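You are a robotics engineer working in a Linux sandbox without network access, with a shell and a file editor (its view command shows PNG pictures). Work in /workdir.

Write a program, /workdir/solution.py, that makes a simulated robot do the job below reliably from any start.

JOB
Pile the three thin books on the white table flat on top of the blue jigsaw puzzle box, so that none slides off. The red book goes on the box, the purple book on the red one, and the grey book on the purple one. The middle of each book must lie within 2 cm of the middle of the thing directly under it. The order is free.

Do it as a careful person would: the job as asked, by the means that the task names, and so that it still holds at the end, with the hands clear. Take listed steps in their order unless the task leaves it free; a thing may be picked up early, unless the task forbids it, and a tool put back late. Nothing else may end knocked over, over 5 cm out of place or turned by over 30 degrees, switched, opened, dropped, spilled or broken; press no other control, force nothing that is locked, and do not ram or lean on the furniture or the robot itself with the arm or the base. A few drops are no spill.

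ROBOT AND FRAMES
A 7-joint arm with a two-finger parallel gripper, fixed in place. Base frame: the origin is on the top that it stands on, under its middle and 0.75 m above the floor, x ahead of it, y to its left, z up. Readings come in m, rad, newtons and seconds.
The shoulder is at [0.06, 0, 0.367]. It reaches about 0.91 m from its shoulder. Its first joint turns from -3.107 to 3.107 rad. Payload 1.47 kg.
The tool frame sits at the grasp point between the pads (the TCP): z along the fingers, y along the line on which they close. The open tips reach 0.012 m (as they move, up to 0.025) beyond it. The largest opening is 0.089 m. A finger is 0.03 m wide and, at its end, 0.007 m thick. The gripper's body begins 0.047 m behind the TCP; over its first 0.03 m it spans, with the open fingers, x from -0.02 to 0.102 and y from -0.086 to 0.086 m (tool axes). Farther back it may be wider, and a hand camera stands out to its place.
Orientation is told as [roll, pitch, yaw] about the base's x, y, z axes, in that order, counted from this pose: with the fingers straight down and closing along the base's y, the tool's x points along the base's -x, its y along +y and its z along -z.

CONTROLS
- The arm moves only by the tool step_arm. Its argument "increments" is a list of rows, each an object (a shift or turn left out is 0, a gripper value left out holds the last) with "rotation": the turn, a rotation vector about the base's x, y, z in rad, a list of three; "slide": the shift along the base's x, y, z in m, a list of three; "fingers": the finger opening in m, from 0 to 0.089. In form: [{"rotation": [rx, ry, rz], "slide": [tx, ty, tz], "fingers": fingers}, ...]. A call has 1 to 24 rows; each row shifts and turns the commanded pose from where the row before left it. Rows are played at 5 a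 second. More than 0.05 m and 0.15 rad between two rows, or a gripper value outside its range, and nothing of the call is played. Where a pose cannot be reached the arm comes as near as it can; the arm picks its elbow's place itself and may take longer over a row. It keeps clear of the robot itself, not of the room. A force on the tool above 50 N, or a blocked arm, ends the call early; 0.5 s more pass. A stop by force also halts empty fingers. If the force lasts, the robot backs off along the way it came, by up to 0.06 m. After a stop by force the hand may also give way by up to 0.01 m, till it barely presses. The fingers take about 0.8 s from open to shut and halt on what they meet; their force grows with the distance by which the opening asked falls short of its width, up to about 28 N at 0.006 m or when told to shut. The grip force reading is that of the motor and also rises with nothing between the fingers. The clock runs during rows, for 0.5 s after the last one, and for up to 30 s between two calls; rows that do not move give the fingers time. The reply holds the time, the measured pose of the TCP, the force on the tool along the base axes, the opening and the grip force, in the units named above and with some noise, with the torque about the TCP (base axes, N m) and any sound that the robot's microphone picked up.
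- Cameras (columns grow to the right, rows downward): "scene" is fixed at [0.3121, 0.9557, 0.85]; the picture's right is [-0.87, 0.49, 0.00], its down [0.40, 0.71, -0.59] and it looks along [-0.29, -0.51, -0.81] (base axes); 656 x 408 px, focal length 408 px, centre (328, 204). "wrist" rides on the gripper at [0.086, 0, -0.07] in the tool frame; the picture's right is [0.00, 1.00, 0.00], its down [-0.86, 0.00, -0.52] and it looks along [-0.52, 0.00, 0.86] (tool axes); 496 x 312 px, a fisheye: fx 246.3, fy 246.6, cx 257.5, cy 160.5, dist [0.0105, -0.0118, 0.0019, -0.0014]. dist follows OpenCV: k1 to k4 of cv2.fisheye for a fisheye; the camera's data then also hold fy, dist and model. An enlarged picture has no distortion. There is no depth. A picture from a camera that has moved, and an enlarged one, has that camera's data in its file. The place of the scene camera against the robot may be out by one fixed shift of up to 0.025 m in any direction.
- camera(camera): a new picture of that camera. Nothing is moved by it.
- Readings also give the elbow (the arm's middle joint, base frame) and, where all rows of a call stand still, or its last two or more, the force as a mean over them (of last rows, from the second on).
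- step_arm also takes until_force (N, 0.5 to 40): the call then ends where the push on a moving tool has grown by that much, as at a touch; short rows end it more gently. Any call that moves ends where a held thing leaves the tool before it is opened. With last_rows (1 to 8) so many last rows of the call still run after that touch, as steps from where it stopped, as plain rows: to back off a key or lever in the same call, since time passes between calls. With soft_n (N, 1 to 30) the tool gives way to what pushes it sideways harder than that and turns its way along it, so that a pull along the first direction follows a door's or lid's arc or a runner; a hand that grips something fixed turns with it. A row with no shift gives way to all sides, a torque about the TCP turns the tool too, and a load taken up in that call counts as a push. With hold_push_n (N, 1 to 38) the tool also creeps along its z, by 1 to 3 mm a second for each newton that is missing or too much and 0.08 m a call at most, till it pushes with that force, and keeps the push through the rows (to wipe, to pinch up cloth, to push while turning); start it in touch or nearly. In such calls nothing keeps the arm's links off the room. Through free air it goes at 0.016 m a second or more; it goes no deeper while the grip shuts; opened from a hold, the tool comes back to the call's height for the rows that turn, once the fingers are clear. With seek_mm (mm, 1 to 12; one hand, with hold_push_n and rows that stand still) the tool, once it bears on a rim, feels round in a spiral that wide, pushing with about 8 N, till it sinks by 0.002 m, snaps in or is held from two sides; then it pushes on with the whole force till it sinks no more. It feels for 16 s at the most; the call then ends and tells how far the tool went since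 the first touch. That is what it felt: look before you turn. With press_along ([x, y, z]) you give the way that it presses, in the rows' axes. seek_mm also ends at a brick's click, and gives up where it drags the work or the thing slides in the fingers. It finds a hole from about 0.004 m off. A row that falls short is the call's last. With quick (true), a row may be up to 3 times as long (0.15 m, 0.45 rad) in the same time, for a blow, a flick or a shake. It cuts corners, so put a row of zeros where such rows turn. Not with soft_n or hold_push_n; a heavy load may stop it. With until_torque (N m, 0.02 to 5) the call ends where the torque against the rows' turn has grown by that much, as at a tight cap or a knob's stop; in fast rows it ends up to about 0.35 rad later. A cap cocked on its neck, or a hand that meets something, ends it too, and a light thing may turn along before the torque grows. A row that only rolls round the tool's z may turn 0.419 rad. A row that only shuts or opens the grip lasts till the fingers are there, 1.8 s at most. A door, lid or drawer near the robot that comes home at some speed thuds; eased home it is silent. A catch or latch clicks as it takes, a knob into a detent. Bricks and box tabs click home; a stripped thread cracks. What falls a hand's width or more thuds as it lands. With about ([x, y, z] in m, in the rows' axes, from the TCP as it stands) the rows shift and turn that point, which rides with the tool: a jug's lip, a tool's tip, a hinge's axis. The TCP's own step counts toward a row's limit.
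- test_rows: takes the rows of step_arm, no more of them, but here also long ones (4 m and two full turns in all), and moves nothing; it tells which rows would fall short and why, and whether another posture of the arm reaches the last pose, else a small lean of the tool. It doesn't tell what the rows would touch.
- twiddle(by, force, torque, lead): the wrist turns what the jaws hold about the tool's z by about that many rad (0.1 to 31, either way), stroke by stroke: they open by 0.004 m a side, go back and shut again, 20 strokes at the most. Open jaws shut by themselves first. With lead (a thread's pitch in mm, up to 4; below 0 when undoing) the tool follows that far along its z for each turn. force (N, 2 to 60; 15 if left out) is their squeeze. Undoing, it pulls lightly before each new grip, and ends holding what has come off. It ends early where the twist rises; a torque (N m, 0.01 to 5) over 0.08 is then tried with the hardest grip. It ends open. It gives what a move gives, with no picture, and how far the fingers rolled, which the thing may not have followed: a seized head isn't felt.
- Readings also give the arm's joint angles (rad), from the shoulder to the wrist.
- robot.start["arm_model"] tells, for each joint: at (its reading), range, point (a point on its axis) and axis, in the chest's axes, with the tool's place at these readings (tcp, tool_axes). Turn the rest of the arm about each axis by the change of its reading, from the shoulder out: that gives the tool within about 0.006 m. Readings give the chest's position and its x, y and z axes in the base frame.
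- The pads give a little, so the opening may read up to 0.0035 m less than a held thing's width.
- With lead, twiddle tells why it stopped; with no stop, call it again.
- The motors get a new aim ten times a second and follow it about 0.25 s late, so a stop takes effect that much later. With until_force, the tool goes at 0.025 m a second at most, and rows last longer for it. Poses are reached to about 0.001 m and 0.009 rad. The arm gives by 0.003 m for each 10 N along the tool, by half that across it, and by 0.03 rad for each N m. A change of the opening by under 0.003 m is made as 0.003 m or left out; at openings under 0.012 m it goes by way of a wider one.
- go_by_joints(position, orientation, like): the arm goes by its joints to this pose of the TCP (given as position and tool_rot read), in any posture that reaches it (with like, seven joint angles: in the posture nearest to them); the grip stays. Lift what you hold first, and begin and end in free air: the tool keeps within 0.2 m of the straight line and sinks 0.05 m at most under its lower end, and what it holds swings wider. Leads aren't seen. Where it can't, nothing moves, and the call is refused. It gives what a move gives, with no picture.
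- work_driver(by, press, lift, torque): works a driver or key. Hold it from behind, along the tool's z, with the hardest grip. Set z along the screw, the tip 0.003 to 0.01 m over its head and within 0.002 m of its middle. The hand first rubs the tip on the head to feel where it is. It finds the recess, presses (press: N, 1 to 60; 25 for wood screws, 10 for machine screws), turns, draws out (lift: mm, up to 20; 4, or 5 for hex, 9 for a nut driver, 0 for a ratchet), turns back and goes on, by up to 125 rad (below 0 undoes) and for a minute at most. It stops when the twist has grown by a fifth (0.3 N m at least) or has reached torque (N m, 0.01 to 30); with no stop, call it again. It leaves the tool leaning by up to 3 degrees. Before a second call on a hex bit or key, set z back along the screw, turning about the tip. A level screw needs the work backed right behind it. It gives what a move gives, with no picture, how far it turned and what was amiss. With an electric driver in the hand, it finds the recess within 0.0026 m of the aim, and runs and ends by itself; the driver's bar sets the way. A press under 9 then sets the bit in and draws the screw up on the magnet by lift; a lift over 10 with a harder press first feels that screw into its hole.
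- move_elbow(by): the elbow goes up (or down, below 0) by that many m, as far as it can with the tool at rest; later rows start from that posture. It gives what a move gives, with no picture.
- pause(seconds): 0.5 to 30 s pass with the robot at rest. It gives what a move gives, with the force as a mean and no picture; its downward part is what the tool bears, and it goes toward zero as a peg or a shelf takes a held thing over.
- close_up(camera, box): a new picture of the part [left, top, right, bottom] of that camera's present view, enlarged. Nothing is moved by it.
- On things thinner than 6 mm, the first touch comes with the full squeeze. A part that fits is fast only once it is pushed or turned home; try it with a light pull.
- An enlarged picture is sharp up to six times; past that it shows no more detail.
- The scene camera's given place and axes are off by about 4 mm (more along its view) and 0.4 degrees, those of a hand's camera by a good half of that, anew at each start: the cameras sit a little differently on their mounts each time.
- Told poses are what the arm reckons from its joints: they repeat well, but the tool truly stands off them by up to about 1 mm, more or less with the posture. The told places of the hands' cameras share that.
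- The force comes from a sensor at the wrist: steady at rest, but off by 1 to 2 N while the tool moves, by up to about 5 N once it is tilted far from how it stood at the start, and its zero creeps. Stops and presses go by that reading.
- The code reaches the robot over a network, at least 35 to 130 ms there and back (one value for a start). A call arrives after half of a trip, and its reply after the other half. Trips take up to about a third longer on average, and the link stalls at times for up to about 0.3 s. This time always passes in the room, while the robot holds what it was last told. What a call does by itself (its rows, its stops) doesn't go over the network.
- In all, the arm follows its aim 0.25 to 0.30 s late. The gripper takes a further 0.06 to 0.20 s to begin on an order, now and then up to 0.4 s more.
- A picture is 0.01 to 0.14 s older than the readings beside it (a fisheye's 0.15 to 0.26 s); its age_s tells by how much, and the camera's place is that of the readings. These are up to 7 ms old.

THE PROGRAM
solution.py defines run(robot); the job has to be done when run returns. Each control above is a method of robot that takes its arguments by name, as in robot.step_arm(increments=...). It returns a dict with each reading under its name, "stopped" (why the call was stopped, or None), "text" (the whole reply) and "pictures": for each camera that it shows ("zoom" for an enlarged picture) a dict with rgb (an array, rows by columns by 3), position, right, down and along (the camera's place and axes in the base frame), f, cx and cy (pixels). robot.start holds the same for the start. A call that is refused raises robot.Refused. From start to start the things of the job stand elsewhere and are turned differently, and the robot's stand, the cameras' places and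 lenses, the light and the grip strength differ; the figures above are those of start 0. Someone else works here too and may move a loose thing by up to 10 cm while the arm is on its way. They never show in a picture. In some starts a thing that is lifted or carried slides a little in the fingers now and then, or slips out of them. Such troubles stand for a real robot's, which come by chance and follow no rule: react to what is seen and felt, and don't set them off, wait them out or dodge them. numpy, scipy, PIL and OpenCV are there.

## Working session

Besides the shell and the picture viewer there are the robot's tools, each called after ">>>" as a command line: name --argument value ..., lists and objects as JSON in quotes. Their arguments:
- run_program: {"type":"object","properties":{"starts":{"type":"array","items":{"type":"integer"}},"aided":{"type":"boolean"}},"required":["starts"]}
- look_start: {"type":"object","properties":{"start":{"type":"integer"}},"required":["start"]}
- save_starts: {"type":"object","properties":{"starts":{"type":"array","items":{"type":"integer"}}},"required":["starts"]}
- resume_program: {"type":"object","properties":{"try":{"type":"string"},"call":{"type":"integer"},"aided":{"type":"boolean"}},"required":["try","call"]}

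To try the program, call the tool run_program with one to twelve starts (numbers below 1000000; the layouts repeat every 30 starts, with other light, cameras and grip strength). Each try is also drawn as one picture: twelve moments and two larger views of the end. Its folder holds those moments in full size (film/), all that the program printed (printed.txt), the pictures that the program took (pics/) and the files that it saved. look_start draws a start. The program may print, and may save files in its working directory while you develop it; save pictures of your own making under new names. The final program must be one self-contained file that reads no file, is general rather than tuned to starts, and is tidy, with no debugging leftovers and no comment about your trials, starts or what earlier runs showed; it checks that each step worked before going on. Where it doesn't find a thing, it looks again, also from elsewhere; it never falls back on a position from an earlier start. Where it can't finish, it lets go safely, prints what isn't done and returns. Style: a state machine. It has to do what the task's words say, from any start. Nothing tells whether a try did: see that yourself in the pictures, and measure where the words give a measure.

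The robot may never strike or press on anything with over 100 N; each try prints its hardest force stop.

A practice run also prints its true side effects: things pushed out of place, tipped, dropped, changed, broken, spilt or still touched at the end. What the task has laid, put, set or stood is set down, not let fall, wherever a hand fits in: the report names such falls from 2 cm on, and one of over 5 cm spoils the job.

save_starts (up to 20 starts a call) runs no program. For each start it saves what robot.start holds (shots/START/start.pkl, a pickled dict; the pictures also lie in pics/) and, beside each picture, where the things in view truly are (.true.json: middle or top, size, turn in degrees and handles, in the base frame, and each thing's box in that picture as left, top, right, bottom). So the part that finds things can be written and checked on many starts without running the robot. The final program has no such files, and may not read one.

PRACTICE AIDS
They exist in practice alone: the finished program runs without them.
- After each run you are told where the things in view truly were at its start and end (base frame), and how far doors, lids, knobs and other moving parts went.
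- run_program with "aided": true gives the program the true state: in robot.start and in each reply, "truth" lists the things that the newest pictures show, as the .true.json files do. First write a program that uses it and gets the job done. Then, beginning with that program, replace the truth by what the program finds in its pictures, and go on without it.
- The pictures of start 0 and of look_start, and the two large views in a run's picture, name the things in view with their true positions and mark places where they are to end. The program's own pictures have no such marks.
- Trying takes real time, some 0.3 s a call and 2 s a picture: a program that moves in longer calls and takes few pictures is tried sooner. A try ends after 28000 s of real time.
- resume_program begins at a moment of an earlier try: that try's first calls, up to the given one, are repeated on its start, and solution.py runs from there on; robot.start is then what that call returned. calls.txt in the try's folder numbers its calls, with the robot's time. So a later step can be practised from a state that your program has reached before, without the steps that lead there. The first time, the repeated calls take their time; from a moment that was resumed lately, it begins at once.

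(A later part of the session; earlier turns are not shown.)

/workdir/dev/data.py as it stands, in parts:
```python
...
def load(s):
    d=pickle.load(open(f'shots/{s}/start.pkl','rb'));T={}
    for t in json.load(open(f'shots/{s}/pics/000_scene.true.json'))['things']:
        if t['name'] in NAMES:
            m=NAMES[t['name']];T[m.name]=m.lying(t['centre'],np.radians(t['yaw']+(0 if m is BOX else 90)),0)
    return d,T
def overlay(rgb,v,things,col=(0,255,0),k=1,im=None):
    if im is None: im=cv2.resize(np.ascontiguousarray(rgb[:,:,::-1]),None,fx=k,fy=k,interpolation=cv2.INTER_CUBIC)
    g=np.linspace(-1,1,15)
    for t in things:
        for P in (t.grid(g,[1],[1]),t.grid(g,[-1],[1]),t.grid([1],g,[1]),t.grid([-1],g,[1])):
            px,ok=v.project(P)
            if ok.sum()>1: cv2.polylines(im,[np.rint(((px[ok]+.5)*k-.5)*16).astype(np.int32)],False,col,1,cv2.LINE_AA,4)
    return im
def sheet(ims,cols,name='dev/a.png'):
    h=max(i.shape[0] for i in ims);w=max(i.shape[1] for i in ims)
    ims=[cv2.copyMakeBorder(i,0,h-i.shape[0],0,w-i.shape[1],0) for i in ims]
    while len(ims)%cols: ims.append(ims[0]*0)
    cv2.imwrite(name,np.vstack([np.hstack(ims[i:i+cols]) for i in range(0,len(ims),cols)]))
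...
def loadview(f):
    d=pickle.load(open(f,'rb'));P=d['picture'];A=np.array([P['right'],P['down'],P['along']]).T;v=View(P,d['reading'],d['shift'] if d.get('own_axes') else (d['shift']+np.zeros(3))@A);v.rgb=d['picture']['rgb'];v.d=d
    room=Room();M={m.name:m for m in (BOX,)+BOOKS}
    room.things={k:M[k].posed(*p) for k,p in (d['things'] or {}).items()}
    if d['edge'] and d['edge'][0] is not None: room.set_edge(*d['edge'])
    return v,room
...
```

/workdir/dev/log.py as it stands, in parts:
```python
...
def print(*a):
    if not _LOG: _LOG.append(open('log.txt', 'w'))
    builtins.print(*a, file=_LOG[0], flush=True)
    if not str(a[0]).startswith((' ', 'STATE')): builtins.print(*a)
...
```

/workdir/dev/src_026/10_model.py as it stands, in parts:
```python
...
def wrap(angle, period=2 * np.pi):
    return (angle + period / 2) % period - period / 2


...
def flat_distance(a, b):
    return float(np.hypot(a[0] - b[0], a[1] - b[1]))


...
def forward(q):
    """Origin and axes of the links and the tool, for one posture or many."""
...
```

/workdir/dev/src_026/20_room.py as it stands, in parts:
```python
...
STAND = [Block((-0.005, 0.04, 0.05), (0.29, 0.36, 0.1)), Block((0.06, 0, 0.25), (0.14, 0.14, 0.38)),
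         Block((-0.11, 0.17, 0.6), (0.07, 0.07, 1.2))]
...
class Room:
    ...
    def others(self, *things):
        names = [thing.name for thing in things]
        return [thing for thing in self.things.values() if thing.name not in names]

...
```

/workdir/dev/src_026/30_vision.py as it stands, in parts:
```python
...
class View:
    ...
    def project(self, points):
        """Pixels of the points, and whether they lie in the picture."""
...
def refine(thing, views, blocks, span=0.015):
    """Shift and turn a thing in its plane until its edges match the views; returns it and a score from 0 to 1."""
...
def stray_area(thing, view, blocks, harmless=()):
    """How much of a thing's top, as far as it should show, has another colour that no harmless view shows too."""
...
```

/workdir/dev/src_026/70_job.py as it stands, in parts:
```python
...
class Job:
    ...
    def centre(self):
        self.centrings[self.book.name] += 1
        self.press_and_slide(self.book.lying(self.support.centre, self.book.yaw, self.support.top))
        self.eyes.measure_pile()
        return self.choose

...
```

View /workdir/runs/027_start228/film.png

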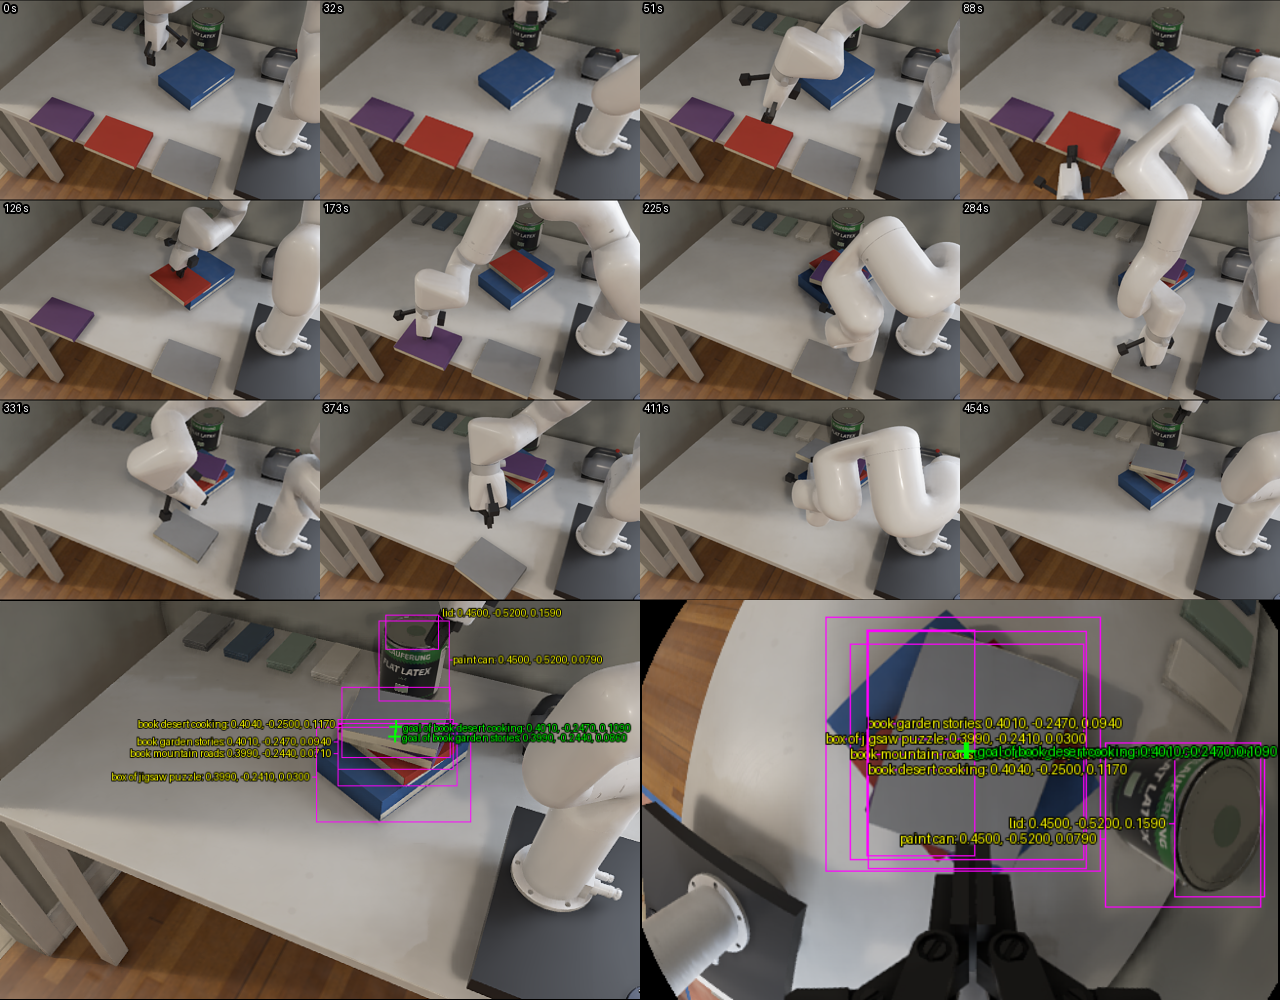

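```bash
cd /workdir; f=runs/027_start64/log.txt; n=$(grep -n "^slide: some" $f | cut -d: -f1); sed -n "$((n-16)),$((n+28))p" $f | grep -v "go_by\|pause" | cut -c1-170; echo ......; n=$(grep -n "^lay: some" $f | cut -d: -f1); sed -n "$((n-16)),$((n+50))p" $f | grep -v "go_by\|pause"| cut -c1-170
```

```text
        refine gre span 0.025 -> [0.214 0.159 0.011] 2.8 score 0.00 moved 27
  END plan cpu 16.5 red[0.549 0.161 0.012] 0 pur[0.799 0.161 0.012] -0 jig[ 0.554 -0.26   0.03 ] -124 gre[0.295 0.161 0.011] 0
STATE slide 0
     76.3 step_arm {'n': 1} p[0.5594, 0.1551, 0.0994] r[0.005, 0.173, -2.803] F[0.0, -0.2, 0.2] M[0.03, 0.02, 0.01] w0.0000 g22 q[0.22, 0.49, 0.07, 2.19, -0.09, 0.29, 0.0
     79.9 step_arm {'until_force': 4, 'n': 15} p[0.5591, 0.1551, 0.0497] r[-0.003, 0.176, -2.803] F[-0.5, 0.3, 1.1] M[0.01, 0.01, -0.01] w0.0000 g22 q[0.23, 0.63, 0.06, 2
      picture 18 scene []
        refine red span 0.006 -> [0.551 0.163 0.012] -2.0 score 0.00 moved 3
        refine red span 0.025 -> [0.52  0.118 0.012] -1.7 score 0.76 moved 3
        refine gre span 0.006 -> [0.296 0.161 0.011] 0.2 score 0.61 moved 1
        refine gre span 0.025 -> [0.296 0.161 0.011] -0.1 score 0.61 moved 1
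        refine gre span 0.025 -> [0.257 0.145 0.011] 88.7 score 0.49 moved 6
        refine gre span 0.025 -> [0.331 0.075 0.011] 18.6 score 0.28 moved 16
        refine gre span 0.025 -> [0.246 0.14  0.011] -81.3 score 0.47 moved 16
        refine gre span 0.025 -> [0.349 0.058 0.011] -70.7 score 0.47 moved 19
  END slide cpu 1.0 red[0.52  0.118 0.012] -2 pur[0.799 0.161 0.012] -0 jig[ 0.554 -0.26   0.03 ] -124 gre[0.295 0.161 0.011] 0
slide: something has been moved
STATE recover 0
     82.3 step_arm {'n': 4} p[0.559, 0.1544, 0.0991] r[-0.003, 0.176, -2.804] F[0.0, 0.0, -0.1] M[-0.01, 0.0, 0.0] w0.0000 g22 q[0.21, 0.49, 0.08, 2.2, -0.09, 0.28, 0.02]
  END recover cpu 0.0 red[0.52  0.118 0.012] -2 pur[0.799 0.161 0.012] -0 jig[ 0.554 -0.26   0.03 ] -124 gre[0.295 0.161 0.011] 0
STATE review 0
      picture 19 scene []
        refine gre span 0.006 -> [0.296 0.161 0.011] 0.2 score 0.57 moved 1
        refine gre span 0.025 -> [0.296 0.161 0.011] -0.1 score 0.57 moved 0
        refine gre span 0.025 -> [0.306 0.074 0.011] 14.3 score 0.62 moved 27
        refine gre span 0.025 -> [0.316 0.145 0.011] 90.3 score 0.49 moved 30
        refine gre span 0.025 -> [0.251 0.136 0.011] -85.2 score 0.29 moved 10
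        refine gre span 0.025 -> [0.306 0.074 0.011] 14.4 score 0.61 moved 3
      picture 20 wrist []
        refine pur span 0.025 -> [0.799 0.161 0.012] 0.0 score 0.88 moved 0
      picture 21 wrist []
        refine gre span 0.025 -> [0.296 0.161 0.011] -0.5 score 0.90 moved 1
      picture 22 wrist []
        refine jig span 0.025 -> [ 0.553 -0.26   0.03 ] -124.0 score 0.94 moved 1
  END review cpu 1.6 red[0.52  0.118 0.012] -2 pur[0.799 0.161 0.012] 0 jig[ 0.553 -0.26   0.03 ] -124 gre[0.296 0.161 0.011] -1
STATE locate 0
......
    169.0 step_arm {'n': 5} p[0.5775, 0.0972, 0.1086] r[1.548, 0.023, -2.768] F[0.3, 1.0, -1.9] M[0.71, 0.08, -0.07] w0.0227 g28 q[1.15, 1.23, -0.61, 1.63, -0.82, 1.3, 0.
    170.6 step_arm {'n': 5} p[0.598, 0.036, 0.1096] r[1.53, 0.031, -2.852] F[-0.1, 1.0, -2.3] M[0.68, 0.0, -0.03] w0.0227 g28 q[1.05, 1.24, -0.64, 1.63, -0.82, 1.24, 0.97
    172.3 step_arm {'n': 5} p[0.618, -0.0264, 0.1088] r[1.526, 0.044, -2.946] F[0.0, 0.7, -2.4] M[0.65, -0.06, -0.01] w0.0227 g27 q[0.92, 1.27, -0.68, 1.58, -0.81, 1.21, 
    174.1 step_arm {'n': 5} p[0.6373, -0.0874, 0.1088] r[1.508, 0.047, -3.028] F[-0.1, 0.8, -2.7] M[0.63, -0.14, 0.01] w0.0227 g28 q[0.79, 1.31, -0.7, 1.5, -0.8, 1.18, 0.
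    175.5 step_arm {'n': 4} p[0.6483, -0.1191, 0.1092] r[1.508, 0.051, -3.07] F[-0.2, 0.8, -2.7] M[0.61, -0.16, 0.03] w0.0227 g28 q[0.71, 1.34, -0.71, 1.44, -0.79, 1.18, 
      picture 30 scene []
        refine gre span 0.006 -> [0.296 0.169 0.011] 0.0 score 0.73 moved 8
  END carry cpu 2.1 red[ 0.611 -0.175  0.103] -34 pur[0.799 0.161 0.012] 0 jig[ 0.553 -0.26   0.03 ] -124 gre[0.296 0.161 0.011] -1
STATE lay 0
    176.5 step_arm {'n': 1} p[0.6489, -0.1166, 0.1085] r[1.506, 0.053, -3.07] F[0.6, 0.8, -2.5] M[0.68, -0.15, -0.03] w0.0227 g28 q[0.71, 1.34, -0.71, 1.43, -0.78, 1.18, 
    180.0 step_arm {'until_force': 8, 'n': 9} p[0.6482, -0.1182, 0.0834] r[1.518, 0.045, -3.07] F[0.3, 1.3, 0.3] M[0.25, -0.01, 0.01] w0.0227 g28 q[0.69, 1.41, -0.7, 1.37
      picture 31 scene []
        refine gre span 0.006 -> [0.296 0.169 0.011] 0.0 score 0.78 moved 8
  END lay cpu 0.1 red[ 0.611 -0.174  0.078] -34 pur[0.799 0.161 0.012] 0 jig[ 0.553 -0.26   0.03 ] -124 gre[0.296 0.161 0.011] -1
lay: something has been moved
STATE recover 0
    182.0 step_arm {'n': 1} p[0.6481, -0.1182, 0.0832] r[1.518, 0.045, -3.07] F[0.4, 0.8, 0.7] M[0.2, -0.01, 0.03] w0.0227 g28 q[0.69, 1.41, -0.7, 1.37, -0.77, 1.2, 0.89]
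  END recover cpu 0.0 red[ 0.611 -0.174  0.078] -34 pur[0.799 0.161 0.012] 0 jig[ 0.553 -0.26   0.03 ] -124 gre[0.296 0.161 0.011] -1
STATE put_back 0
    183.8 step_arm {'n': 6} p[0.6289, -0.0566, 0.1085] r[1.505, 0.051, -2.995] F[0.3, 0.7, -2.9] M[0.61, -0.13, 0.0] w0.0230 g28 q[0.85, 1.28, -0.68, 1.54, -0.8, 1.19, 0.
    185.4 step_arm {'n': 5} p[0.6075, 0.0054, 0.1088] r[1.529, 0.037, -2.897] F[-0.1, 0.5, -2.3] M[0.73, -0.05, 0.02] w0.0230 g28 q[1.0, 1.26, -0.67, 1.61, -0.81, 1.22, 0
    187.8 step_arm {'n': 5} p[0.587, 0.0646, 0.109] r[1.541, 0.028, -2.805] F[0.0, 0.6, -2.5] M[0.71, 0.0, -0.03] w0.0230 g28 q[1.11, 1.23, -0.63, 1.65, -0.83, 1.26, 0.98
    189.3 step_arm {'n': 5} p[0.5684, 0.1285, 0.109] r[1.551, 0.016, -2.731] F[0.2, 0.7, -2.4] M[0.72, 0.06, -0.05] w0.0230 g28 q[1.2, 1.23, -0.59, 1.61, -0.82, 1.33, 0.9
    191.1 step_arm {'n': 5} p[0.5477, 0.1893, 0.1089] r[1.56, 0.016, -2.64] F[0.0, 0.4, -2.2] M[0.75, 0.15, -0.03] w0.0230 g28 q[1.28, 1.24, -0.56, 1.57, -0.82, 1.39, 0.9
    192.7 step_arm {'n': 5} p[0.5268, 0.251, 0.1091] r[1.569, -0.011, -2.548] F[0.4, 0.2, -1.8] M[0.79, 0.24, -0.05] w0.0230 g28 q[1.35, 1.25, -0.52, 1.49, -0.83, 1.45, 0
    194.3 step_arm {'n': 5} p[0.528, 0.2505, 0.0536] r[1.576, 0.002, -2.548] F[0.1, 0.8, -1.7] M[0.81, 0.24, -0.07] w0.0238 g28 q[1.31, 1.42, -0.49, 1.34, -0.8, 1.47, 0.9
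    195.4 step_arm {'n': 3} p[0.5268, 0.2502, 0.0264] r[1.568, 0.002, -2.557] F[-0.2, 0.4, -2.5] M[0.72, 0.18, 0.01] w0.0238 g28 q[1.29, 1.5, -0.48, 1.25, -0.78, 1.48, 0.
    197.0 step_arm {'until_force': 8, 'n': 5} p[0.5267, 0.2509, 0.0127] r[1.586, -0.011, -2.55] F[1.1, 0.3, 0.9] M[0.34, -0.04, 0.04] w0.0230 g28 q[1.28, 1.56, -0.47, 1.1
    199.0 step_arm {'n': 1} p[0.5259, 0.2514, 0.0117] r[1.574, -0.005, -2.55] F[0.0, 0.4, 2.6] M[0.33, 0.23, -0.03] w0.0547 g0 q[1.28, 1.55, -0.47, 1.19, -0.78, 1.5, 0.96
  END put_back cpu 0.1 red[0.522 0.184 0.012] -4 pur[0.799 0.161 0.012] 0 jig[ 0.553 -0.26   0.03 ] -124 gre[0.296 0.161 0.011] -1
STATE recover 0
    200.6 step_arm {'n': 5} p[0.4901, 0.3073, 0.0113] r[1.571, -0.003, -2.557] F[0.1, 0.5, 2.5] M[0.31, 0.22, -0.04] w0.0547 g0 q[1.31, 1.64, -0.44, 0.95, -0.72, 1.66, 0.
    202.8 step_arm {'n': 8} p[0.4897, 0.3071, 0.1214] r[1.569, -0.004, -2.553] F[0.1, 0.5, 2.4] M[0.3, 0.22, -0.05] w0.0547 g0 q[1.4, 1.28, -0.47, 1.35, -0.78, 1.61, 0.87
  END recover cpu 0.0 red[0.522 0.184 0.012] -4 pur[0.799 0.161 0.012] 0 jig[ 0.553 -0.26   0.03 ] -124 gre[0.296 0.161 0.011] -1
STATE review 0
      picture 32 scene []
        refine red span 0.006 -> [0.523 0.189 0.012] -5.1 score 0.00 moved 6
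        refine red span 0.025 -> [0.521 0.16  0.012] -3.3 score 0.94 moved 1
        refine gre span 0.006 -> [0.295 0.161 0.011] -0.1 score 0.60 moved 0
        refine gre span 0.025 -> [0.295 0.161 0.011] 0.2 score 0.60 moved 5
        refine gre span 0.025 -> [0.182 0.158 0.011] 2.4 score 0.00 moved 4
        refine gre span 0.025 -> [0.249 0.161 0.011] -0.3 score 0.00 moved 23
        refine gre span 0.025 -> [0.33  0.148 0.011] 90.1 score 0.45 moved 20
        refine gre span 0.025 -> [0.359 0.06  0.011] -63.4 score 0.15 moved 25
      picture 33 wrist []
        refine pur span 0.025 -> [0.8   0.161 0.012] -0.3 score 0.87 moved 0
      picture 34 wrist []
        refine gre span 0.025 -> [0.296 0.16  0.011] 0.5 score 0.90 moved 2
      picture 35 wrist []
        refine jig span 0.025 -> [ 0.553 -0.26   0.03 ] -124.1 score 0.94 moved 1
  END review cpu 1.9 red[0.521 0.16  0.012] -3 pur[0.8   0.161 0.012] -0 jig[ 0.553 -0.26   0.03 ] -124 gre[0.296 0.16  0.011] 1
STATE locate 0
      picture 36 wrist []
```

```bash
cd /workdir; f=runs/027_start224/log.txt; n=$(grep -n "^carry: there" $f | cut -d: -f1); sed -n "$((n-42)),$((n+70))p" $f | grep -v "refine" | cut -c1-210
```

```text
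  END plan cpu 6.3 red[0.225 0.297 0.072] 57 pur[0.348 0.08  0.012] 45 jig[0.227 0.296 0.03 ] -28 gre[0.683 0.385 0.011] 45
STATE slide 1
    199.3 go_by_joints {'dq': 0.01} p[0.4212, -0.0374, 0.1878] r[0.077, -0.148, -1.876] F[-0.7, 0.0, 0.4] M[-0.01, -0.1, 0.01] w0.0000 g21 q[0.05, -0.12, -0.09, 2.64, -0.31, 0.61, -1.06] 
    201.5 go_by_joints {'dq': 0.25} p[0.4876, 0.0045, 0.1825] r[0.466, 0.031, -2.272] F[-0.6, -0.1, 1.1] M[0.06, -0.02, 0.01] w0.0000 g21 q[0.0, 0.01, 0.02, 2.59, -1.06, 0.32, 0.15] 
    203.6 go_by_joints {'dq': 0.05} p[0.4614, 0.0928, 0.145] r[0.296, 0.377, -2.527] F[0.0, -0.2, 0.4] M[0.05, 0.04, -0.01] w0.0000 g21 q[0.41, 0.14, -0.32, 2.55, -1.79, 0.04, 1.33] 
    205.7 go_by_joints {'dq': 0.16} p[0.3521, 0.0879, 0.0997] r[0.0, 0.173, -2.928] F[-0.1, -0.4, -0.1] M[0.06, -0.02, 0.0] w0.0000 g21 q[0.75, 0.28, -0.63, 2.52, -2.44, -0.27, 2.42] 
    206.4 step_arm {'n': 1} p[0.3524, 0.0881, 0.0996] r[0.0, 0.173, -2.927] F[-0.2, -0.5, 0.0] M[0.08, -0.02, 0.0] w0.0000 g21 q[0.75, 0.28, -0.63, 2.52, -2.44, -0.27, 2.42] 
    210.0 step_arm {'until_force': 4, 'n': 15} p[0.3526, 0.0891, 0.0496] r[0.002, 0.171, -2.927] F[-0.3, -0.5, 0.0] M[0.07, -0.04, 0.0] w0.0000 g22 q[0.2, 0.39, -0.1, 2.53, -2.34, -0.08, 2.25] STOP stopped in r
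      picture 38 scene []
      picture 39 wrist []
    212.6 step_arm {'hold_push_n': 13.0, 'n': 8} p[0.3817, 0.0587, 0.0494] r[-0.003, 0.175, -2.934] F[-2.3, 0.7, 12.8] M[0.05, 0.15, 0.04] w0.0000 g22 q[0.11, 0.44, -0.12, 2.44, -2.38, -0.13, 2.18] 
    214.0 step_arm {'n': 4} p[0.3825, 0.0585, 0.0956] r[-0.005, 0.175, -2.934] F[0.0, -0.1, -0.5] M[0.01, 0.0, -0.01] w0.0000 g22 q[0.49, 0.34, -0.5, 2.44, -2.42, -0.3, 2.28] 
    216.7 go_by_joints {'dq': 0.02} p[0.51, 0.0089, 0.1579] r[0.43, 0.265, -2.473] F[-0.5, -0.2, 0.2] M[0.05, -0.03, 0.0] w0.0000 g21 q[0.27, 0.16, -0.34, 2.5, -1.48, 0.1, 0.78] 
    219.2 go_by_joints {'dq': 0.12} p[0.4622, -0.0815, 0.1842] r[0.227, -0.159, -2.12] F[-0.2, 0.0, 0.5] M[0.0, -0.01, -0.01] w0.0000 g21 q[0.13, -0.01, -0.27, 2.56, -0.51, 0.5, -0.74] 
    221.7 go_by_joints {'dq': 0.04} p[0.3855, -0.0041, 0.2065] r[0.0, 0.365, -1.41] F[-0.2, -0.2, -0.5] M[0.06, -0.03, -0.01] w0.0000 g22 q[-0.18, -0.18, -0.03, 2.62, 0.44, 0.89, -2.24] 
    222.7 pause {} p[0.3857, -0.0043, 0.2064] r[0.0, 0.363, -1.41] F[-0.3, -0.4, -0.7] M[0.09, -0.04, -0.01] w0.0000 g21 q[-0.18, -0.18, -0.03, 2.62, 0.44, 0.89, -2.24] 
      picture 40 wrist []
  END slide cpu 0.7 red[0.225 0.297 0.072] 57 pur[0.376 0.051 0.012] 49 jig[0.227 0.296 0.03 ] -28 gre[0.683 0.385 0.011] 45
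STATE plan 1
      picture 41 scene []
  END plan cpu 6.5 red[0.225 0.297 0.072] 57 pur[0.376 0.051 0.012] 49 jig[0.227 0.296 0.03 ] -28 gre[0.683 0.385 0.011] 45
STATE grasp 1
    231.1 step_arm {'n': 1} p[0.3856, -0.0043, 0.2069] r[0.0, 0.363, -1.412] F[-0.2, 0.1, -1.1] M[0.06, -0.02, 0.0] w0.0551 g0 q[-0.18, -0.18, -0.03, 2.62, 0.44, 0.89, -2.24] 
    232.6 go_by_joints {'dq': 0.03} p[0.4266, 0.0011, 0.1717] r[-0.903, 0.487, -2.454] F[-0.5, -0.1, -0.9] M[0.17, -0.02, -0.06] w0.0551 g0 q[-0.3, 0.45, -0.12, 2.11, 0.71, 1.45, -1.77] 
    234.1 go_by_joints {'dq': 0.01} p[0.4594, -0.0293, 0.1206] r[-1.571, -0.004, -2.953] F[-1.2, -0.1, -0.3] M[0.18, -0.01, -0.2] w0.0551 g0 q[-0.36, 1.09, -0.27, 1.6, 1.01, 2.04, -1.32] 
    235.7 step_arm {'n': 5} p[0.46, -0.0296, 0.0128] r[-1.571, 0.009, -2.949] F[-1.0, -0.6, -0.2] M[0.16, -0.02, -0.18] w0.0551 g0 q[-0.42, 1.41, -0.2, 1.32, 1.01, 1.97, -1.35] 
    238.7 step_arm {'until_force': 6, 'n': 12} p[0.4476, 0.0289, 0.0114] r[-1.573, 0.0, -2.949] F[-1.4, -0.5, 0.0] M[0.13, -0.02, -0.23] w0.0551 g0 q[-0.32, 1.33, -0.18, 1.52, 1.06, 1.87, -1.4] 
    239.7 pause {} p[0.4476, 0.0288, 0.0113] r[-1.573, 0.0, -2.949] F[-1.3, -0.5, 0.0] M[0.13, -0.02, -0.22] w0.0551 g0 q[-0.32, 1.33, -0.18, 1.52, 1.06, 1.87, -1.4] 
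      picture 42 scene []
    241.3 step_arm {'n': 1} p[0.4476, 0.0288, 0.0114] r[-1.573, 0.0, -2.949] F[-1.4, -0.5, 1.6] M[0.01, 0.03, -0.29] w0.0228 g28 q[-0.32, 1.33, -0.18, 1.52, 1.06, 1.87, -1.4] 
  END grasp cpu 0.2 red[0.225 0.297 0.072] 57 pur[0.376 0.051 0.012] 49 jig[0.227 0.296 0.03 ] -28 gre[0.683 0.385 0.011] 45
STATE lift 1
    242.5 step_arm {'n': 3} p[0.4476, 0.0279, 0.0266] r[-1.571, 0.002, -2.951] F[-1.1, -0.5, -4.6] M[0.09, -0.31, -0.2] w0.0228 g28 q[-0.32, 1.28, -0.18, 1.56, 1.06, 1.88, -1.4] 
    243.6 pause {} p[0.4476, 0.0279, 0.0265] r[-1.571, 0.002, -2.951] F[-1.0, -0.5, -4.5] M[0.06, -0.32, -0.18] w0.0228 g28 q[-0.32, 1.28, -0.18, 1.56, 1.06, 1.88, -1.4] 
  END lift cpu 0.0 red[0.225 0.297 0.072] 57 pur[0.376 0.051 0.026] 49 jig[0.227 0.296 0.03 ] -28 gre[0.683 0.385 0.011] 45
STATE carry 1
  END carry cpu 0.4 red[0.225 0.297 0.072] 57 pur[0.376 0.051 0.026] 49 jig[0.227 0.296 0.03 ] -28 gre[0.683 0.385 0.011] 45
carry: there is no way to lay the purple book down
STATE recover 1
    244.8 step_arm {'n': 1} p[0.4476, 0.0278, 0.0266] r[-1.571, -0.002, -2.951] F[-1.1, -0.5, -4.4] M[0.05, -0.32, -0.19] w0.0228 g28 q[-0.32, 1.28, -0.18, 1.56, 1.06, 1.88, -1.4] 
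  END recover cpu 0.0 red[0.225 0.297 0.072] 57 pur[0.376 0.051 0.026] 49 jig[0.227 0.296 0.03 ] -28 gre[0.683 0.385 0.011] 45
STATE put_back 1
    246.5 step_arm {'until_force': 8, 'n': 6} p[0.448, 0.0302, 0.0112] r[-1.574, -0.002, -2.952] F[-1.5, -0.6, -2.7] M[0.18, -0.32, -0.2] w0.0228 g28 q[-0.31, 1.34, -0.2, 1.52, 1.08, 1.88, -1.4] 
    247.7 step_arm {'n': 1} p[0.4473, 0.03, 0.0107] r[-1.574, -0.002, -2.952] F[-1.2, -0.4, -0.5] M[0.2, 0.0, -0.2] w0.0547 g0 q[-0.31, 1.34, -0.2, 1.52, 1.08, 1.88, -1.41] 
  END put_back cpu 0.0 red[0.225 0.297 0.072] 57 pur[0.377 0.053 0.012] 49 jig[0.227 0.296 0.03 ] -28 gre[0.683 0.385 0.011] 45
STATE recover 1
    249.3 step_arm {'n': 5} p[0.459, -0.0295, 0.0119] r[-1.572, -0.002, -2.951] F[-1.0, -0.2, -0.2] M[0.15, -0.02, -0.17] w0.0547 g0 q[-0.42, 1.42, -0.22, 1.32, 1.02, 1.98, -1.34] 
    251.5 step_arm {'n': 8} p[0.4605, -0.029, 0.1214] r[-1.568, 0.005, -2.951] F[-1.2, -0.5, -0.3] M[0.19, -0.01, -0.21] w0.0547 g0 q[-0.37, 1.09, -0.26, 1.6, 1.0, 2.03, -1.32] 
  END recover cpu 0.0 red[0.225 0.297 0.072] 57 pur[0.377 0.053 0.012] 49 jig[0.227 0.296 0.03 ] -28 gre[0.683 0.385 0.011] 45
STATE review 1
      picture 43 scene []
    254.3 go_by_joints {'dq': 0.01} p[0.4915, 0.1153, 0.0966] r[-0.201, -0.866, -2.952] F[-0.8, -0.4, -0.1] M[0.05, -0.12, -0.04] w0.0547 g0 q[-0.01, 1.01, 0.25, 1.31, 0.02, 1.69, 0.12] 
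    256.7 go_by_joints {'dq': 0.02} p[0.6347, 0.4112, 0.2762] r[-0.002, 0.366, 2.647] F[-0.2, -0.2, 0.1] M[0.04, -0.01, -0.01] w0.0547 g0 q[0.34, 0.93, 0.75, 1.03, -0.96, 1.35, 1.56] 
    257.6 go_by_joints {'dq': 0.03} p[0.6349, 0.4107, 0.2061] r[0.0, 0.366, 2.647] F[0.0, 0.0, 0.2] M[-0.01, 0.03, -0.03] w0.0547 g0 q[0.33, 0.99, 0.7, 1.13, -1.0, 1.22, 1.62] 
    258.7 pause {} p[0.6346, 0.4117, 0.2059] r[-0.002, 0.365, 2.649] F[-0.1, 0.2, 0.5] M[-0.02, 0.02, -0.03] w0.0547 g0 q[0.34, 0.99, 0.7, 1.12, -1.0, 1.22, 1.62] 
      picture 44 wrist []
    260.7 go_by_joints {'dq': 0.01} p[0.3564, 0.4637, 0.2666] r[0.068, 0.506, 2.826] F[-0.1, -0.1, 0.5] M[0.04, 0.04, -0.03] w0.0547 g0 q[0.91, 0.37, 0.32, 1.8, -0.7, 1.15, 1.89] 
    262.3 go_by_joints {'dq': 0.06} p[0.1762, 0.3241, 0.2672] r[-0.005, 0.367, 2.632] F[-0.5, 0.1, 0.4] M[0.01, -0.04, -0.01] w0.0547 g0 q[1.4, -0.25, 0.02, 2.49, -0.39, 1.07, 2.15] 
    263.3 pause {} p[0.1769, 0.3235, 0.2669] r[-0.002, 0.368, 2.632] F[-0.3, 0.0, 0.5] M[0.02, 0.0, -0.02] w0.0547 g0 q[1.4, -0.25, 0.02, 2.49, -0.39, 1.07, 2.15] 
      picture 45 wrist []
  END review cpu 0.8 red[0.225 0.296 0.072] 57 pur[0.377 0.053 0.012] 49 jig[0.227 0.296 0.03 ] -28 gre[0.683 0.385 0.011] 45
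STATE locate 1
    265.6 go_by_joints {'dq': 0.02} p[0.3682, 0.1065, 0.2062] r[0.0, 0.37, 1.735] F[-0.3, 0.0, 0.6] M[0.01, -0.03, 0.0] w0.0547 g0 q[0.52, -0.18, 0.0, 2.62, -0.45, 0.89, 2.25] 
    266.7 pause {} p[0.3681, 0.1076, 0.2068] r[0.002, 0.368, 1.737] F[-0.4, -0.5, 0.6] M[0.08, -0.05, 0.01] w0.0547 g0 q[0.53, -0.18, 0.0, 2.62, -0.44, 0.89, 2.25] 
      picture 46 wrist []
  END locate cpu 0.3 red[0.225 0.296 0.072] 57 pur[0.377 0.053 0.012] 49 jig[0.227 0.296 0.03 ] -28 gre[0.683 0.385 0.011] 45
STATE plan 1
      picture 47 scene []
  END plan cpu 6.0 red[0.225 0.296 0.072] 57 pur[0.377 0.053 0.012] 49 jig[0.227 0.296 0.03 ] -28 gre[0.683 0.385 0.011] 45
STATE grasp 1
    273.7 step_arm {'n': 1} p[0.3681, 0.1076, 0.2068] r[0.002, 0.368, 1.737] F[-0.7, -0.4, 0.5] M[0.06, -0.09, 0.03] w0.0547 g0 q[0.53, -0.18, 0.0, 2.62, -0.44, 0.89, 2.25] 
    276.5 go_by_joints {'dq': 0.0} p[0.3562, 0.0438, 0.1508] r[0.383, -0.826, 2.286] F[-1.0, -0.2, -0.6] M[0.06, -0.07, -0.04] w0.0547 g0 q[0.09, 0.46, -0.13, 2.11, 0.29, 1.46, 0.46] 
    279.3 go_by_joints {'dq': 0.0} p[0.4604, -0.027, 0.1217] r[-1.567, 0.0, -2.951] F[-1.3, -0.3, 0.1] M[0.11, -0.02, -0.21] w0.0547 g0 q[-0.36, 1.09, -0.27, 1.6, 1.01, 2.03, -1.32] 
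    280.9 step_arm {'n': 5} p[0.4616, -0.0263, 0.0119] r[-1.576, 0.003, -2.95] F[-1.2, -0.3, 0.1] M[0.12, -0.02, -0.21] w0.0547 g0 q[-0.42, 1.42, -0.2, 1.31, 1.01, 1.97, -1.34] 
    283.9 step_arm {'until_force': 6, 'n': 12} p[0.4489, 0.03, 0.0115] r[-1.569, -0.003, -2.95] F[-1.2, -0.5, -0.2] M[0.16, -0.02, -0.21] w0.0547 g0 q[-0.32, 1.33, -0.18, 1.52, 1.07, 1.87, -1.4] 
    284.9 pause {} p[0.4489, 0.0298, 0.0114] r[-1.569, -0.003, -2.95] F[-1.4, -0.6, -0.2] M[0.16, -0.02, -0.24] w0.0547 g0 q[-0.32, 1.33, -0.18, 1.52, 1.07, 1.87, -1.4] 
      picture 48 scene []
    286.5 step_arm {'n': 1} p[0.449, 0.0298, 0.0115] r[-1.569, -0.003, -2.95] F[-1.6, -0.5, 1.1] M[0.14, -0.11, -0.33] w0.0231 g28 q[-0.32, 1.33, -0.18, 1.52, 1.07, 1.87, -1.4] 
  END grasp cpu 0.2 red[0.225 0.296 0.072] 57 pur[0.377 0.053 0.012] 49 jig[0.227 0.296 0.03 ] -28 gre[0.683 0.385 0.011] 45
STATE lift 1
    287.7 step_arm {'n': 3} p[0.4491, 0.0304, 0.0264] r[-1.565, 0.002, -2.95] F[-1.2, -0.3, -4.4] M[0.07, -0.32, -0.2] w0.0231 g28 q[-0.32, 1.28, -0.18, 1.56, 1.06, 1.87, -1.4] 
    288.7 pause {} p[0.4493, 0.0304, 0.0266] r[-1.569, -0.002, -2.95] F[-1.1, -0.2, -4.5] M[0.07, -0.32, -0.18] w0.0231 g28 q[-0.32, 1.28, -0.18, 1.56, 1.06, 1.87, -1.4] 
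  END lift cpu 0.0 red[0.225 0.296 0.072] 57 pur[0.377 0.054 0.027] 49 jig[0.227 0.296 0.03 ] -28 gre[0.683 0.385 0.011] 45
STATE carry 1
    290.9 step_arm {'n': 5} p[0.4489, 0.0304, 0.0963] r[-1.567, -0.002, -2.949] F[-1.2, -0.2, -4.4] M[0.04, -0.33, -0.19] w0.0231 g28 q[-0.29, 1.07, -0.22, 1.73, 1.05, 1.91, -1.37] 
    292.7 step_arm {'n': 6} p[0.4489, 0.0707, 0.1311] r[-1.571, 0.005, -2.847] F[-1.6, -0.1, -4.2] M[0.04, -0.35, -0.22] w0.0231 g28 q[-0.2, 0.98, -0.2, 1.78, 1.04, 1.92, -1.33] 
    294.6 step_arm {'n': 6} p[0.4437, 0.1509, 0.132] r[-1.558, 0.019, -2.634] F[-0.8, 0.0, -4.5] M[0.15, -0.34, -0.13] w0.0231 g28 q[-0.07, 0.99, -0.1, 1.72, 1.0, 1.88, -1.28] 
    296.2 step_arm {'n': 5} p[0.4286, 0.2233, 0.1313] r[-1.55, 0.03, -2.417] F[-1.1, -0.6, -4.3] M[0.17, -0.37, -0.16] w0.0231 g28 q[0.07, 1.04, -0.04, 1.61, 0.96, 1.88, -1.22] 
    297.8 step_arm {'n': 5} p[0.4036, 0.2869, 0.1314] r[-1.532, 0.044, -2.204] F[-1.3, -0.6, -4.2] M[0.22, -0.36, -0.22] w0.0231 g28 q[0.19, 1.09, 0.04, 1.49, 0.9, 1.88, -1.16] 
    299.4 step_arm {'n': 5} p[0.3625, 0.3421, 0.1316] r[-1.524, 0.047, -1.99] F[-1.7, -0.2, -3.4] M[0.23, -0.43, -0.15] w0.0231 g28 q[0.34, 1.14, 0.08, 1.38, 0.85, 1.91, -1.12] 
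    300.4 go_by_joints {'dq': 0.01} p[0.3628, 0.3416, 0.1313] r[-1.522, 0.044, -1.99] F[-1.4, -0.4, -3.7] M[0.24, -0.4, -0.14] w0.0231 g27 q[0.21, 1.16, 0.26, 1.4, 0.72, 1.83, -1.04] 
    301.9 step_arm {'n': 5} p[0.3148, 0.3895, 0.1309] r[-1.51, 0.054, -1.775] F[-1.2, -0.4, -3.6] M[0.29, -0.39, -0.1] w0.0231 g28 q[0.35, 1.22, 0.31, 1.27, 0.65, 1.87, -1.0] 
    303.3 step_arm {'n': 4} p[0.2881, 0.4121, 0.1317] r[-1.501, 0.049, -1.672] F[-1.5, -0.6, -3.6] M[0.32, -0.39, -0.11] w0.0231 g28 q[0.43, 1.25, 0.34, 1.21, 0.61, 1.89, -0.96] 
      picture 49 scene []
  END carry cpu 0.8 red[0.225 0.296 0.072] 57 pur[0.245 0.35  0.126] 122 jig[0.227 0.296 0.03 ] -28 gre[0.683 0.385 0.011] 45
STATE lay 1
    304.3 step_arm {'n': 1} p[0.2883, 0.4121, 0.1318] r[-1.501, 0.049, -1.672] F[-1.5, -0.5, -3.7] M[0.32, -0.37, -0.11] w0.0231 g28 q[0.43, 1.25, 0.34, 1.21, 0.61, 1.89, -0.96] 
    305.4 pause {} p[0.2882, 0.4121, 0.1318] r[-1.501, 0.049, -1.672] F[-1.4, -0.6, -3.7] M[0.32, -0.37, -0.12] w0.0231 g28 q[0.43, 1.25, 0.34, 1.21, 0.61, 1.89, -0.96] 
    307.8 step_arm {'until_force': 8, 'n': 9} p[0.2881, 0.4129, 0.1063] r[-1.508, 0.044, -1.661] F[-1.3, -0.2, -0.6] M[0.13, -0.13, -0.01] w0.0231 g28 q[0.45, 1.34, 0.34, 1.12, 0.59, 1.9, -0.96] 
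    308.8 pause {} p[0.2881, 0.4128, 0.1062] r[-1.506, 0.042, -1.663] F[-1.1, 0.0, -0.3] M[0.11, -0.06, -0.06] w0.0228 g28 q[0.45, 1.34, 0.34, 1.12, 0.6, 1.9, -0.96] 
```

```bash
cd /workdir; f=runs/027_start64/log.txt; n=$(grep -n "^lay: some" $f | cut -d: -f1); sed -n "$((n-38)),$((n+2))p" $f | grep -v "refine"| cut -c1-150; cat > dev/t18.py <<'E'
exec(open('dev/data.py').read())
ims=[]
for n in (29,30,31,32):
    v,room=loadview(f'runs/027_start64/view{n:03d}.pkl')
    g=room.things['red book']
    px=v.project(g.centre[None])[0][0]*3
    x,y=int(px[0]),int(px[1])
    im=overlay(v.rgb,v,list(room.things.values()),k=3)
    ims+= [im[max(y-200,0):y+200,max(x-240,0):x+240]]
sheet(ims,2)
E
OMP_NUM_THREADS=1 python3 dev/t18.py
```

```text
    148.0 go_by_joints {'dq': 0.0} p[0.4902, 0.3088, 0.1913] r[1.571, 0.003, -2.552] F[-0.1, 0.7, 3.1] M[0.38, 0.25, -0.04] w0.0547 g0 q[1.35, 1.07, -
    149.0 go_by_joints {'dq': 0.0} p[0.4894, 0.3077, 0.1211] r[1.571, 0.0, -2.553] F[-0.1, 0.4, 2.7] M[0.34, 0.23, -0.03] w0.0547 g0 q[1.3, 1.24, -0.3
    150.6 step_arm {'n': 5} p[0.4904, 0.3084, 0.012] r[1.569, 0.004, -2.554] F[0.3, 0.5, 3.0] M[0.36, 0.24, -0.07] w0.0547 g0 q[1.24, 1.61, -0.3, 0.95
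    154.0 step_arm {'until_force': 6, 'n': 14} p[0.527, 0.2498, 0.0121] r[1.575, -0.007, -2.554] F[0.1, 0.6, 2.6] M[0.34, 0.22, -0.06] w0.0547 g0 q[1.
    155.0 pause {} p[0.5267, 0.2502, 0.012] r[1.573, -0.007, -2.552] F[0.1, 0.6, 2.7] M[0.35, 0.23, -0.06] w0.0547 g0 q[1.19, 1.51, -0.34, 1.18, -0.91
      picture 29 scene []
    157.1 step_arm {'n': 1} p[0.5266, 0.2502, 0.0116] r[1.573, -0.003, -2.552] F[0.1, 0.6, 2.7] M[0.41, 0.15, -0.04] w0.0230 g28 q[1.19, 1.51, -0.34, 
  END grasp cpu 0.8 red[0.522 0.183 0.012] -4 pur[0.799 0.161 0.012] 0 jig[ 0.553 -0.26   0.03 ] -124 gre[0.296 0.161 0.011] -1
STATE lift 0
    158.5 step_arm {'n': 3} p[0.5266, 0.2507, 0.0271] r[1.567, -0.002, -2.551] F[0.9, 0.1, -1.8] M[0.64, 0.21, -0.1] w0.0230 g28 q[1.2, 1.45, -0.34, 1
    159.6 pause {} p[0.5272, 0.2506, 0.0265] r[1.571, -0.002, -2.553] F[0.2, 0.4, -2.2] M[0.62, 0.19, -0.06] w0.0230 g28 q[1.2, 1.46, -0.34, 1.23, -0.
  END lift cpu 0.0 red[0.522 0.184 0.026] -4 pur[0.799 0.161 0.012] 0 jig[ 0.553 -0.26   0.03 ] -124 gre[0.296 0.161 0.011] -1
STATE carry 0
    163.1 step_arm {'n': 5} p[0.5268, 0.25, 0.0813] r[1.573, -0.004, -2.553] F[0.3, 0.4, -2.1] M[0.65, 0.21, -0.07] w0.0230 g28 q[1.23, 1.29, -0.36, 1
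    164.7 step_arm {'n': 5} p[0.5374, 0.2204, 0.1087] r[1.564, 0.005, -2.593] F[0.2, 0.5, -2.0] M[0.67, 0.19, -0.07] w0.0230 g28 q[1.2, 1.19, -0.39, 1
    166.4 step_arm {'n': 5} p[0.5571, 0.1583, 0.1092] r[1.562, 0.009, -2.69] F[0.3, 1.0, -1.8] M[0.72, 0.15, -0.13] w0.0230 g28 q[1.12, 1.18, -0.42, 1
    167.4 go_by_joints {'dq': 0.01} p[0.5576, 0.1581, 0.1082] r[1.559, 0.016, -2.681] F[0.1, 0.5, -2.1] M[0.65, 0.11, -0.05] w0.0230 g28 q[1.25, 1.23,
    169.0 step_arm {'n': 5} p[0.5775, 0.0972, 0.1086] r[1.548, 0.023, -2.768] F[0.3, 1.0, -1.9] M[0.71, 0.08, -0.07] w0.0227 g28 q[1.15, 1.23, -0.61, 
    170.6 step_arm {'n': 5} p[0.598, 0.036, 0.1096] r[1.53, 0.031, -2.852] F[-0.1, 1.0, -2.3] M[0.68, 0.0, -0.03] w0.0227 g28 q[1.05, 1.24, -0.64, 1.6
    172.3 step_arm {'n': 5} p[0.618, -0.0264, 0.1088] r[1.526, 0.044, -2.946] F[0.0, 0.7, -2.4] M[0.65, -0.06, -0.01] w0.0227 g27 q[0.92, 1.27, -0.68,
    174.1 step_arm {'n': 5} p[0.6373, -0.0874, 0.1088] r[1.508, 0.047, -3.028] F[-0.1, 0.8, -2.7] M[0.63, -0.14, 0.01] w0.0227 g28 q[0.79, 1.31, -0.7,
    175.5 step_arm {'n': 4} p[0.6483, -0.1191, 0.1092] r[1.508, 0.051, -3.07] F[-0.2, 0.8, -2.7] M[0.61, -0.16, 0.03] w0.0227 g28 q[0.71, 1.34, -0.71,
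      picture 30 scene []
  END carry cpu 2.1 red[ 0.611 -0.175  0.103] -34 pur[0.799 0.161 0.012] 0 jig[ 0.553 -0.26   0.03 ] -124 gre[0.296 0.161 0.011] -1
STATE lay 0
    176.5 step_arm {'n': 1} p[0.6489, -0.1166, 0.1085] r[1.506, 0.053, -3.07] F[0.6, 0.8, -2.5] M[0.68, -0.15, -0.03] w0.0227 g28 q[0.71, 1.34, -0.71,
    177.6 pause {} p[0.6481, -0.1173, 0.1086] r[1.504, 0.051, -3.07] F[-0.1, 1.0, -2.7] M[0.6, -0.16, 0.02] w0.0227 g28 q[0.72, 1.34, -0.71, 1.44, -0.
    180.0 step_arm {'until_force': 8, 'n': 9} p[0.6482, -0.1182, 0.0834] r[1.518, 0.045, -3.07] F[0.3, 1.3, 0.3] M[0.25, -0.01, 0.01] w0.0227 g28 q[0.
    181.0 pause {} p[0.6482, -0.1182, 0.0832] r[1.518, 0.045, -3.07] F[0.6, 0.9, 0.6] M[0.2, 0.01, 0.02] w0.0227 g28 q[0.69, 1.41, -0.7, 1.37, -0.77, 
      picture 31 scene []
  END lay cpu 0.1 red[ 0.611 -0.174  0.078] -34 pur[0.799 0.161 0.012] 0 jig[ 0.553 -0.26   0.03 ] -124 gre[0.296 0.161 0.011] -1
lay: something has been moved
STATE recover 0
    182.0 step_arm {'n': 1} p[0.6481, -0.1182, 0.0832] r[1.518, 0.045, -3.07] F[0.4, 0.8, 0.7] M[0.2, -0.01, 0.03] w0.0227 g28 q[0.69, 1.41, -0.7, 1.3
```

View /workdir/dev/a.png

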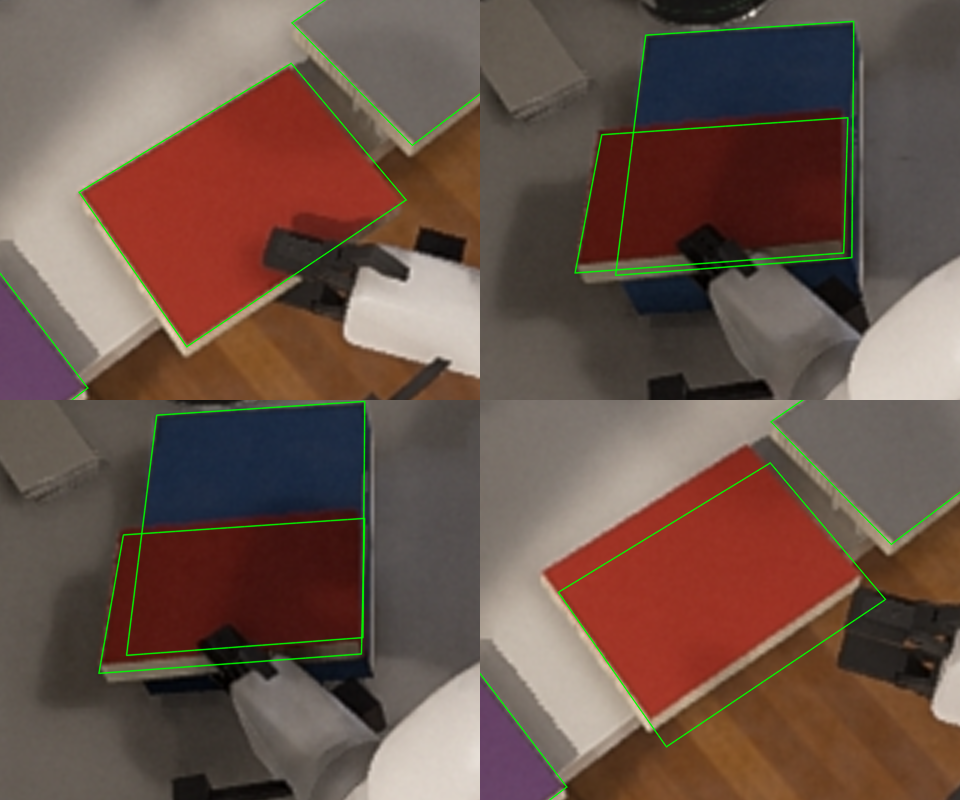

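```bash
cd /workdir; cat > dev/t19.py <<'E'
exec(open('dev/data.py').read())
import os
for d in sorted(glob.glob('runs/02[1-7]_start*')):
    for f in sorted(glob.glob(d+'/view*.pkl')):
        dd=pickle.load(open(f,'rb'))
        if dd['state'] not in('carry','lay') or dd['camera']!='scene': continue
        v,room=loadview(f)
        tcp=forward(np.array(dd['reading']['joint angles']))['tool'][0]
        if dd['reading']['gripper_width']>0.035: continue
        pile=room.pile()
        loose=room.others(*pile)
        if not loose: continue
        held=max(loose,key=lambda b:b.top)
        old=sum(stray_area(t,v,room.others(t)+STAND) for t in pile if t.colour is not None)
        fit,sc=refine(held,[v],STAND,0.025)
        new=sum(stray_area(t,v,room.others(t)+STAND+[fit]) for t in pile if t.colour is not None)
        if old>0.0002 or flat_distance(fit.centre,held.centre)>0.008: print(f,dd['state'],held.name[:3],'old %.4f new %.4f moved %.0f turn %.0f score %.2f'%(old,new,1000*flat_distance(fit.centre,held.centre),np.degrees(wrap(fit.yaw-held.yaw)),sc))
E
OMP_NUM_THREADS=1 python3 dev/t19.py
```

```text
runs/021_start33/view040.pkl carry pur old 0.0004 new 0.0000 moved 14 turn 3 score 0.90
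runs/021_start33/view041.pkl lay pur old 0.0006 new 0.0000 moved 16 turn 4 score 0.90
runs/021_start55/view034.pkl carry pur old 0.0000 new 0.0000 moved 11 turn 0 score 0.93
runs/021_start55/view035.pkl lay pur old 0.0000 new 0.0000 moved 11 turn -0 score 0.92
runs/021_start55/view047.pkl carry gre old 0.0000 new 0.0000 moved 10 turn -2 score 0.77
runs/021_start55/view048.pkl lay gre old 0.0000 new 0.0000 moved 11 turn -2 score 0.86
runs/021_start60/view047.pkl carry gre old 0.0001 new 0.0000 moved 11 turn -2 score 0.79
runs/021_start60/view048.pkl lay gre old 0.0006 new 0.0000 moved 15 turn -1 score 0.79
runs/026_start220/view035.pkl lay pur old 0.0000 new 0.0000 moved 8 turn 1 score 0.80
runs/027_start223/view034.pkl carry pur old 0.0003 new 0.0000 moved 14 turn -2 score 0.76
runs/027_start223/view035.pkl lay pur old 0.0003 new 0.0000 moved 14 turn -1 score 0.78
runs/027_start225/view045.pkl carry pur old 0.0000 new 0.0000 moved 8 turn 1 score 0.89
runs/027_start225/view046.pkl lay pur old 0.0000 new 0.0000 moved 8 turn 1 score 0.90
runs/027_start228/view061.pkl carry gre old 0.0000 new 0.0000 moved 10 turn 2 score 0.82
runs/027_start228/view062.pkl lay gre old 0.0000 new 0.0000 moved 11 turn 4 score 0.83
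runs/027_start229/view022.pkl lay red old 0.0002 new 0.0002 moved 5 turn -1 score 0.40
runs/027_start229/view048.pkl carry pur old 0.0000 new 0.0000 moved 9 turn 1 score 0.76
runs/027_start229/view061.pkl carry gre old 0.0000 new 0.0000 moved 15 turn -1 score 0.82
runs/027_start229/view062.pkl lay gre old 0.0000 new 0.0000 moved 16 turn -1 score 0.79
runs/027_start230/view042.pkl lay pur old 0.0000 new 0.0000 moved 8 turn 0 score 0.73
runs/027_start64/view030.pkl carry red old 0.0009 new 0.0000 moved 9 turn 2 score 0.94
runs/027_start64/view031.pkl lay red old 0.0012 new 0.0000 moved 10 turn 2 score 0.92
```

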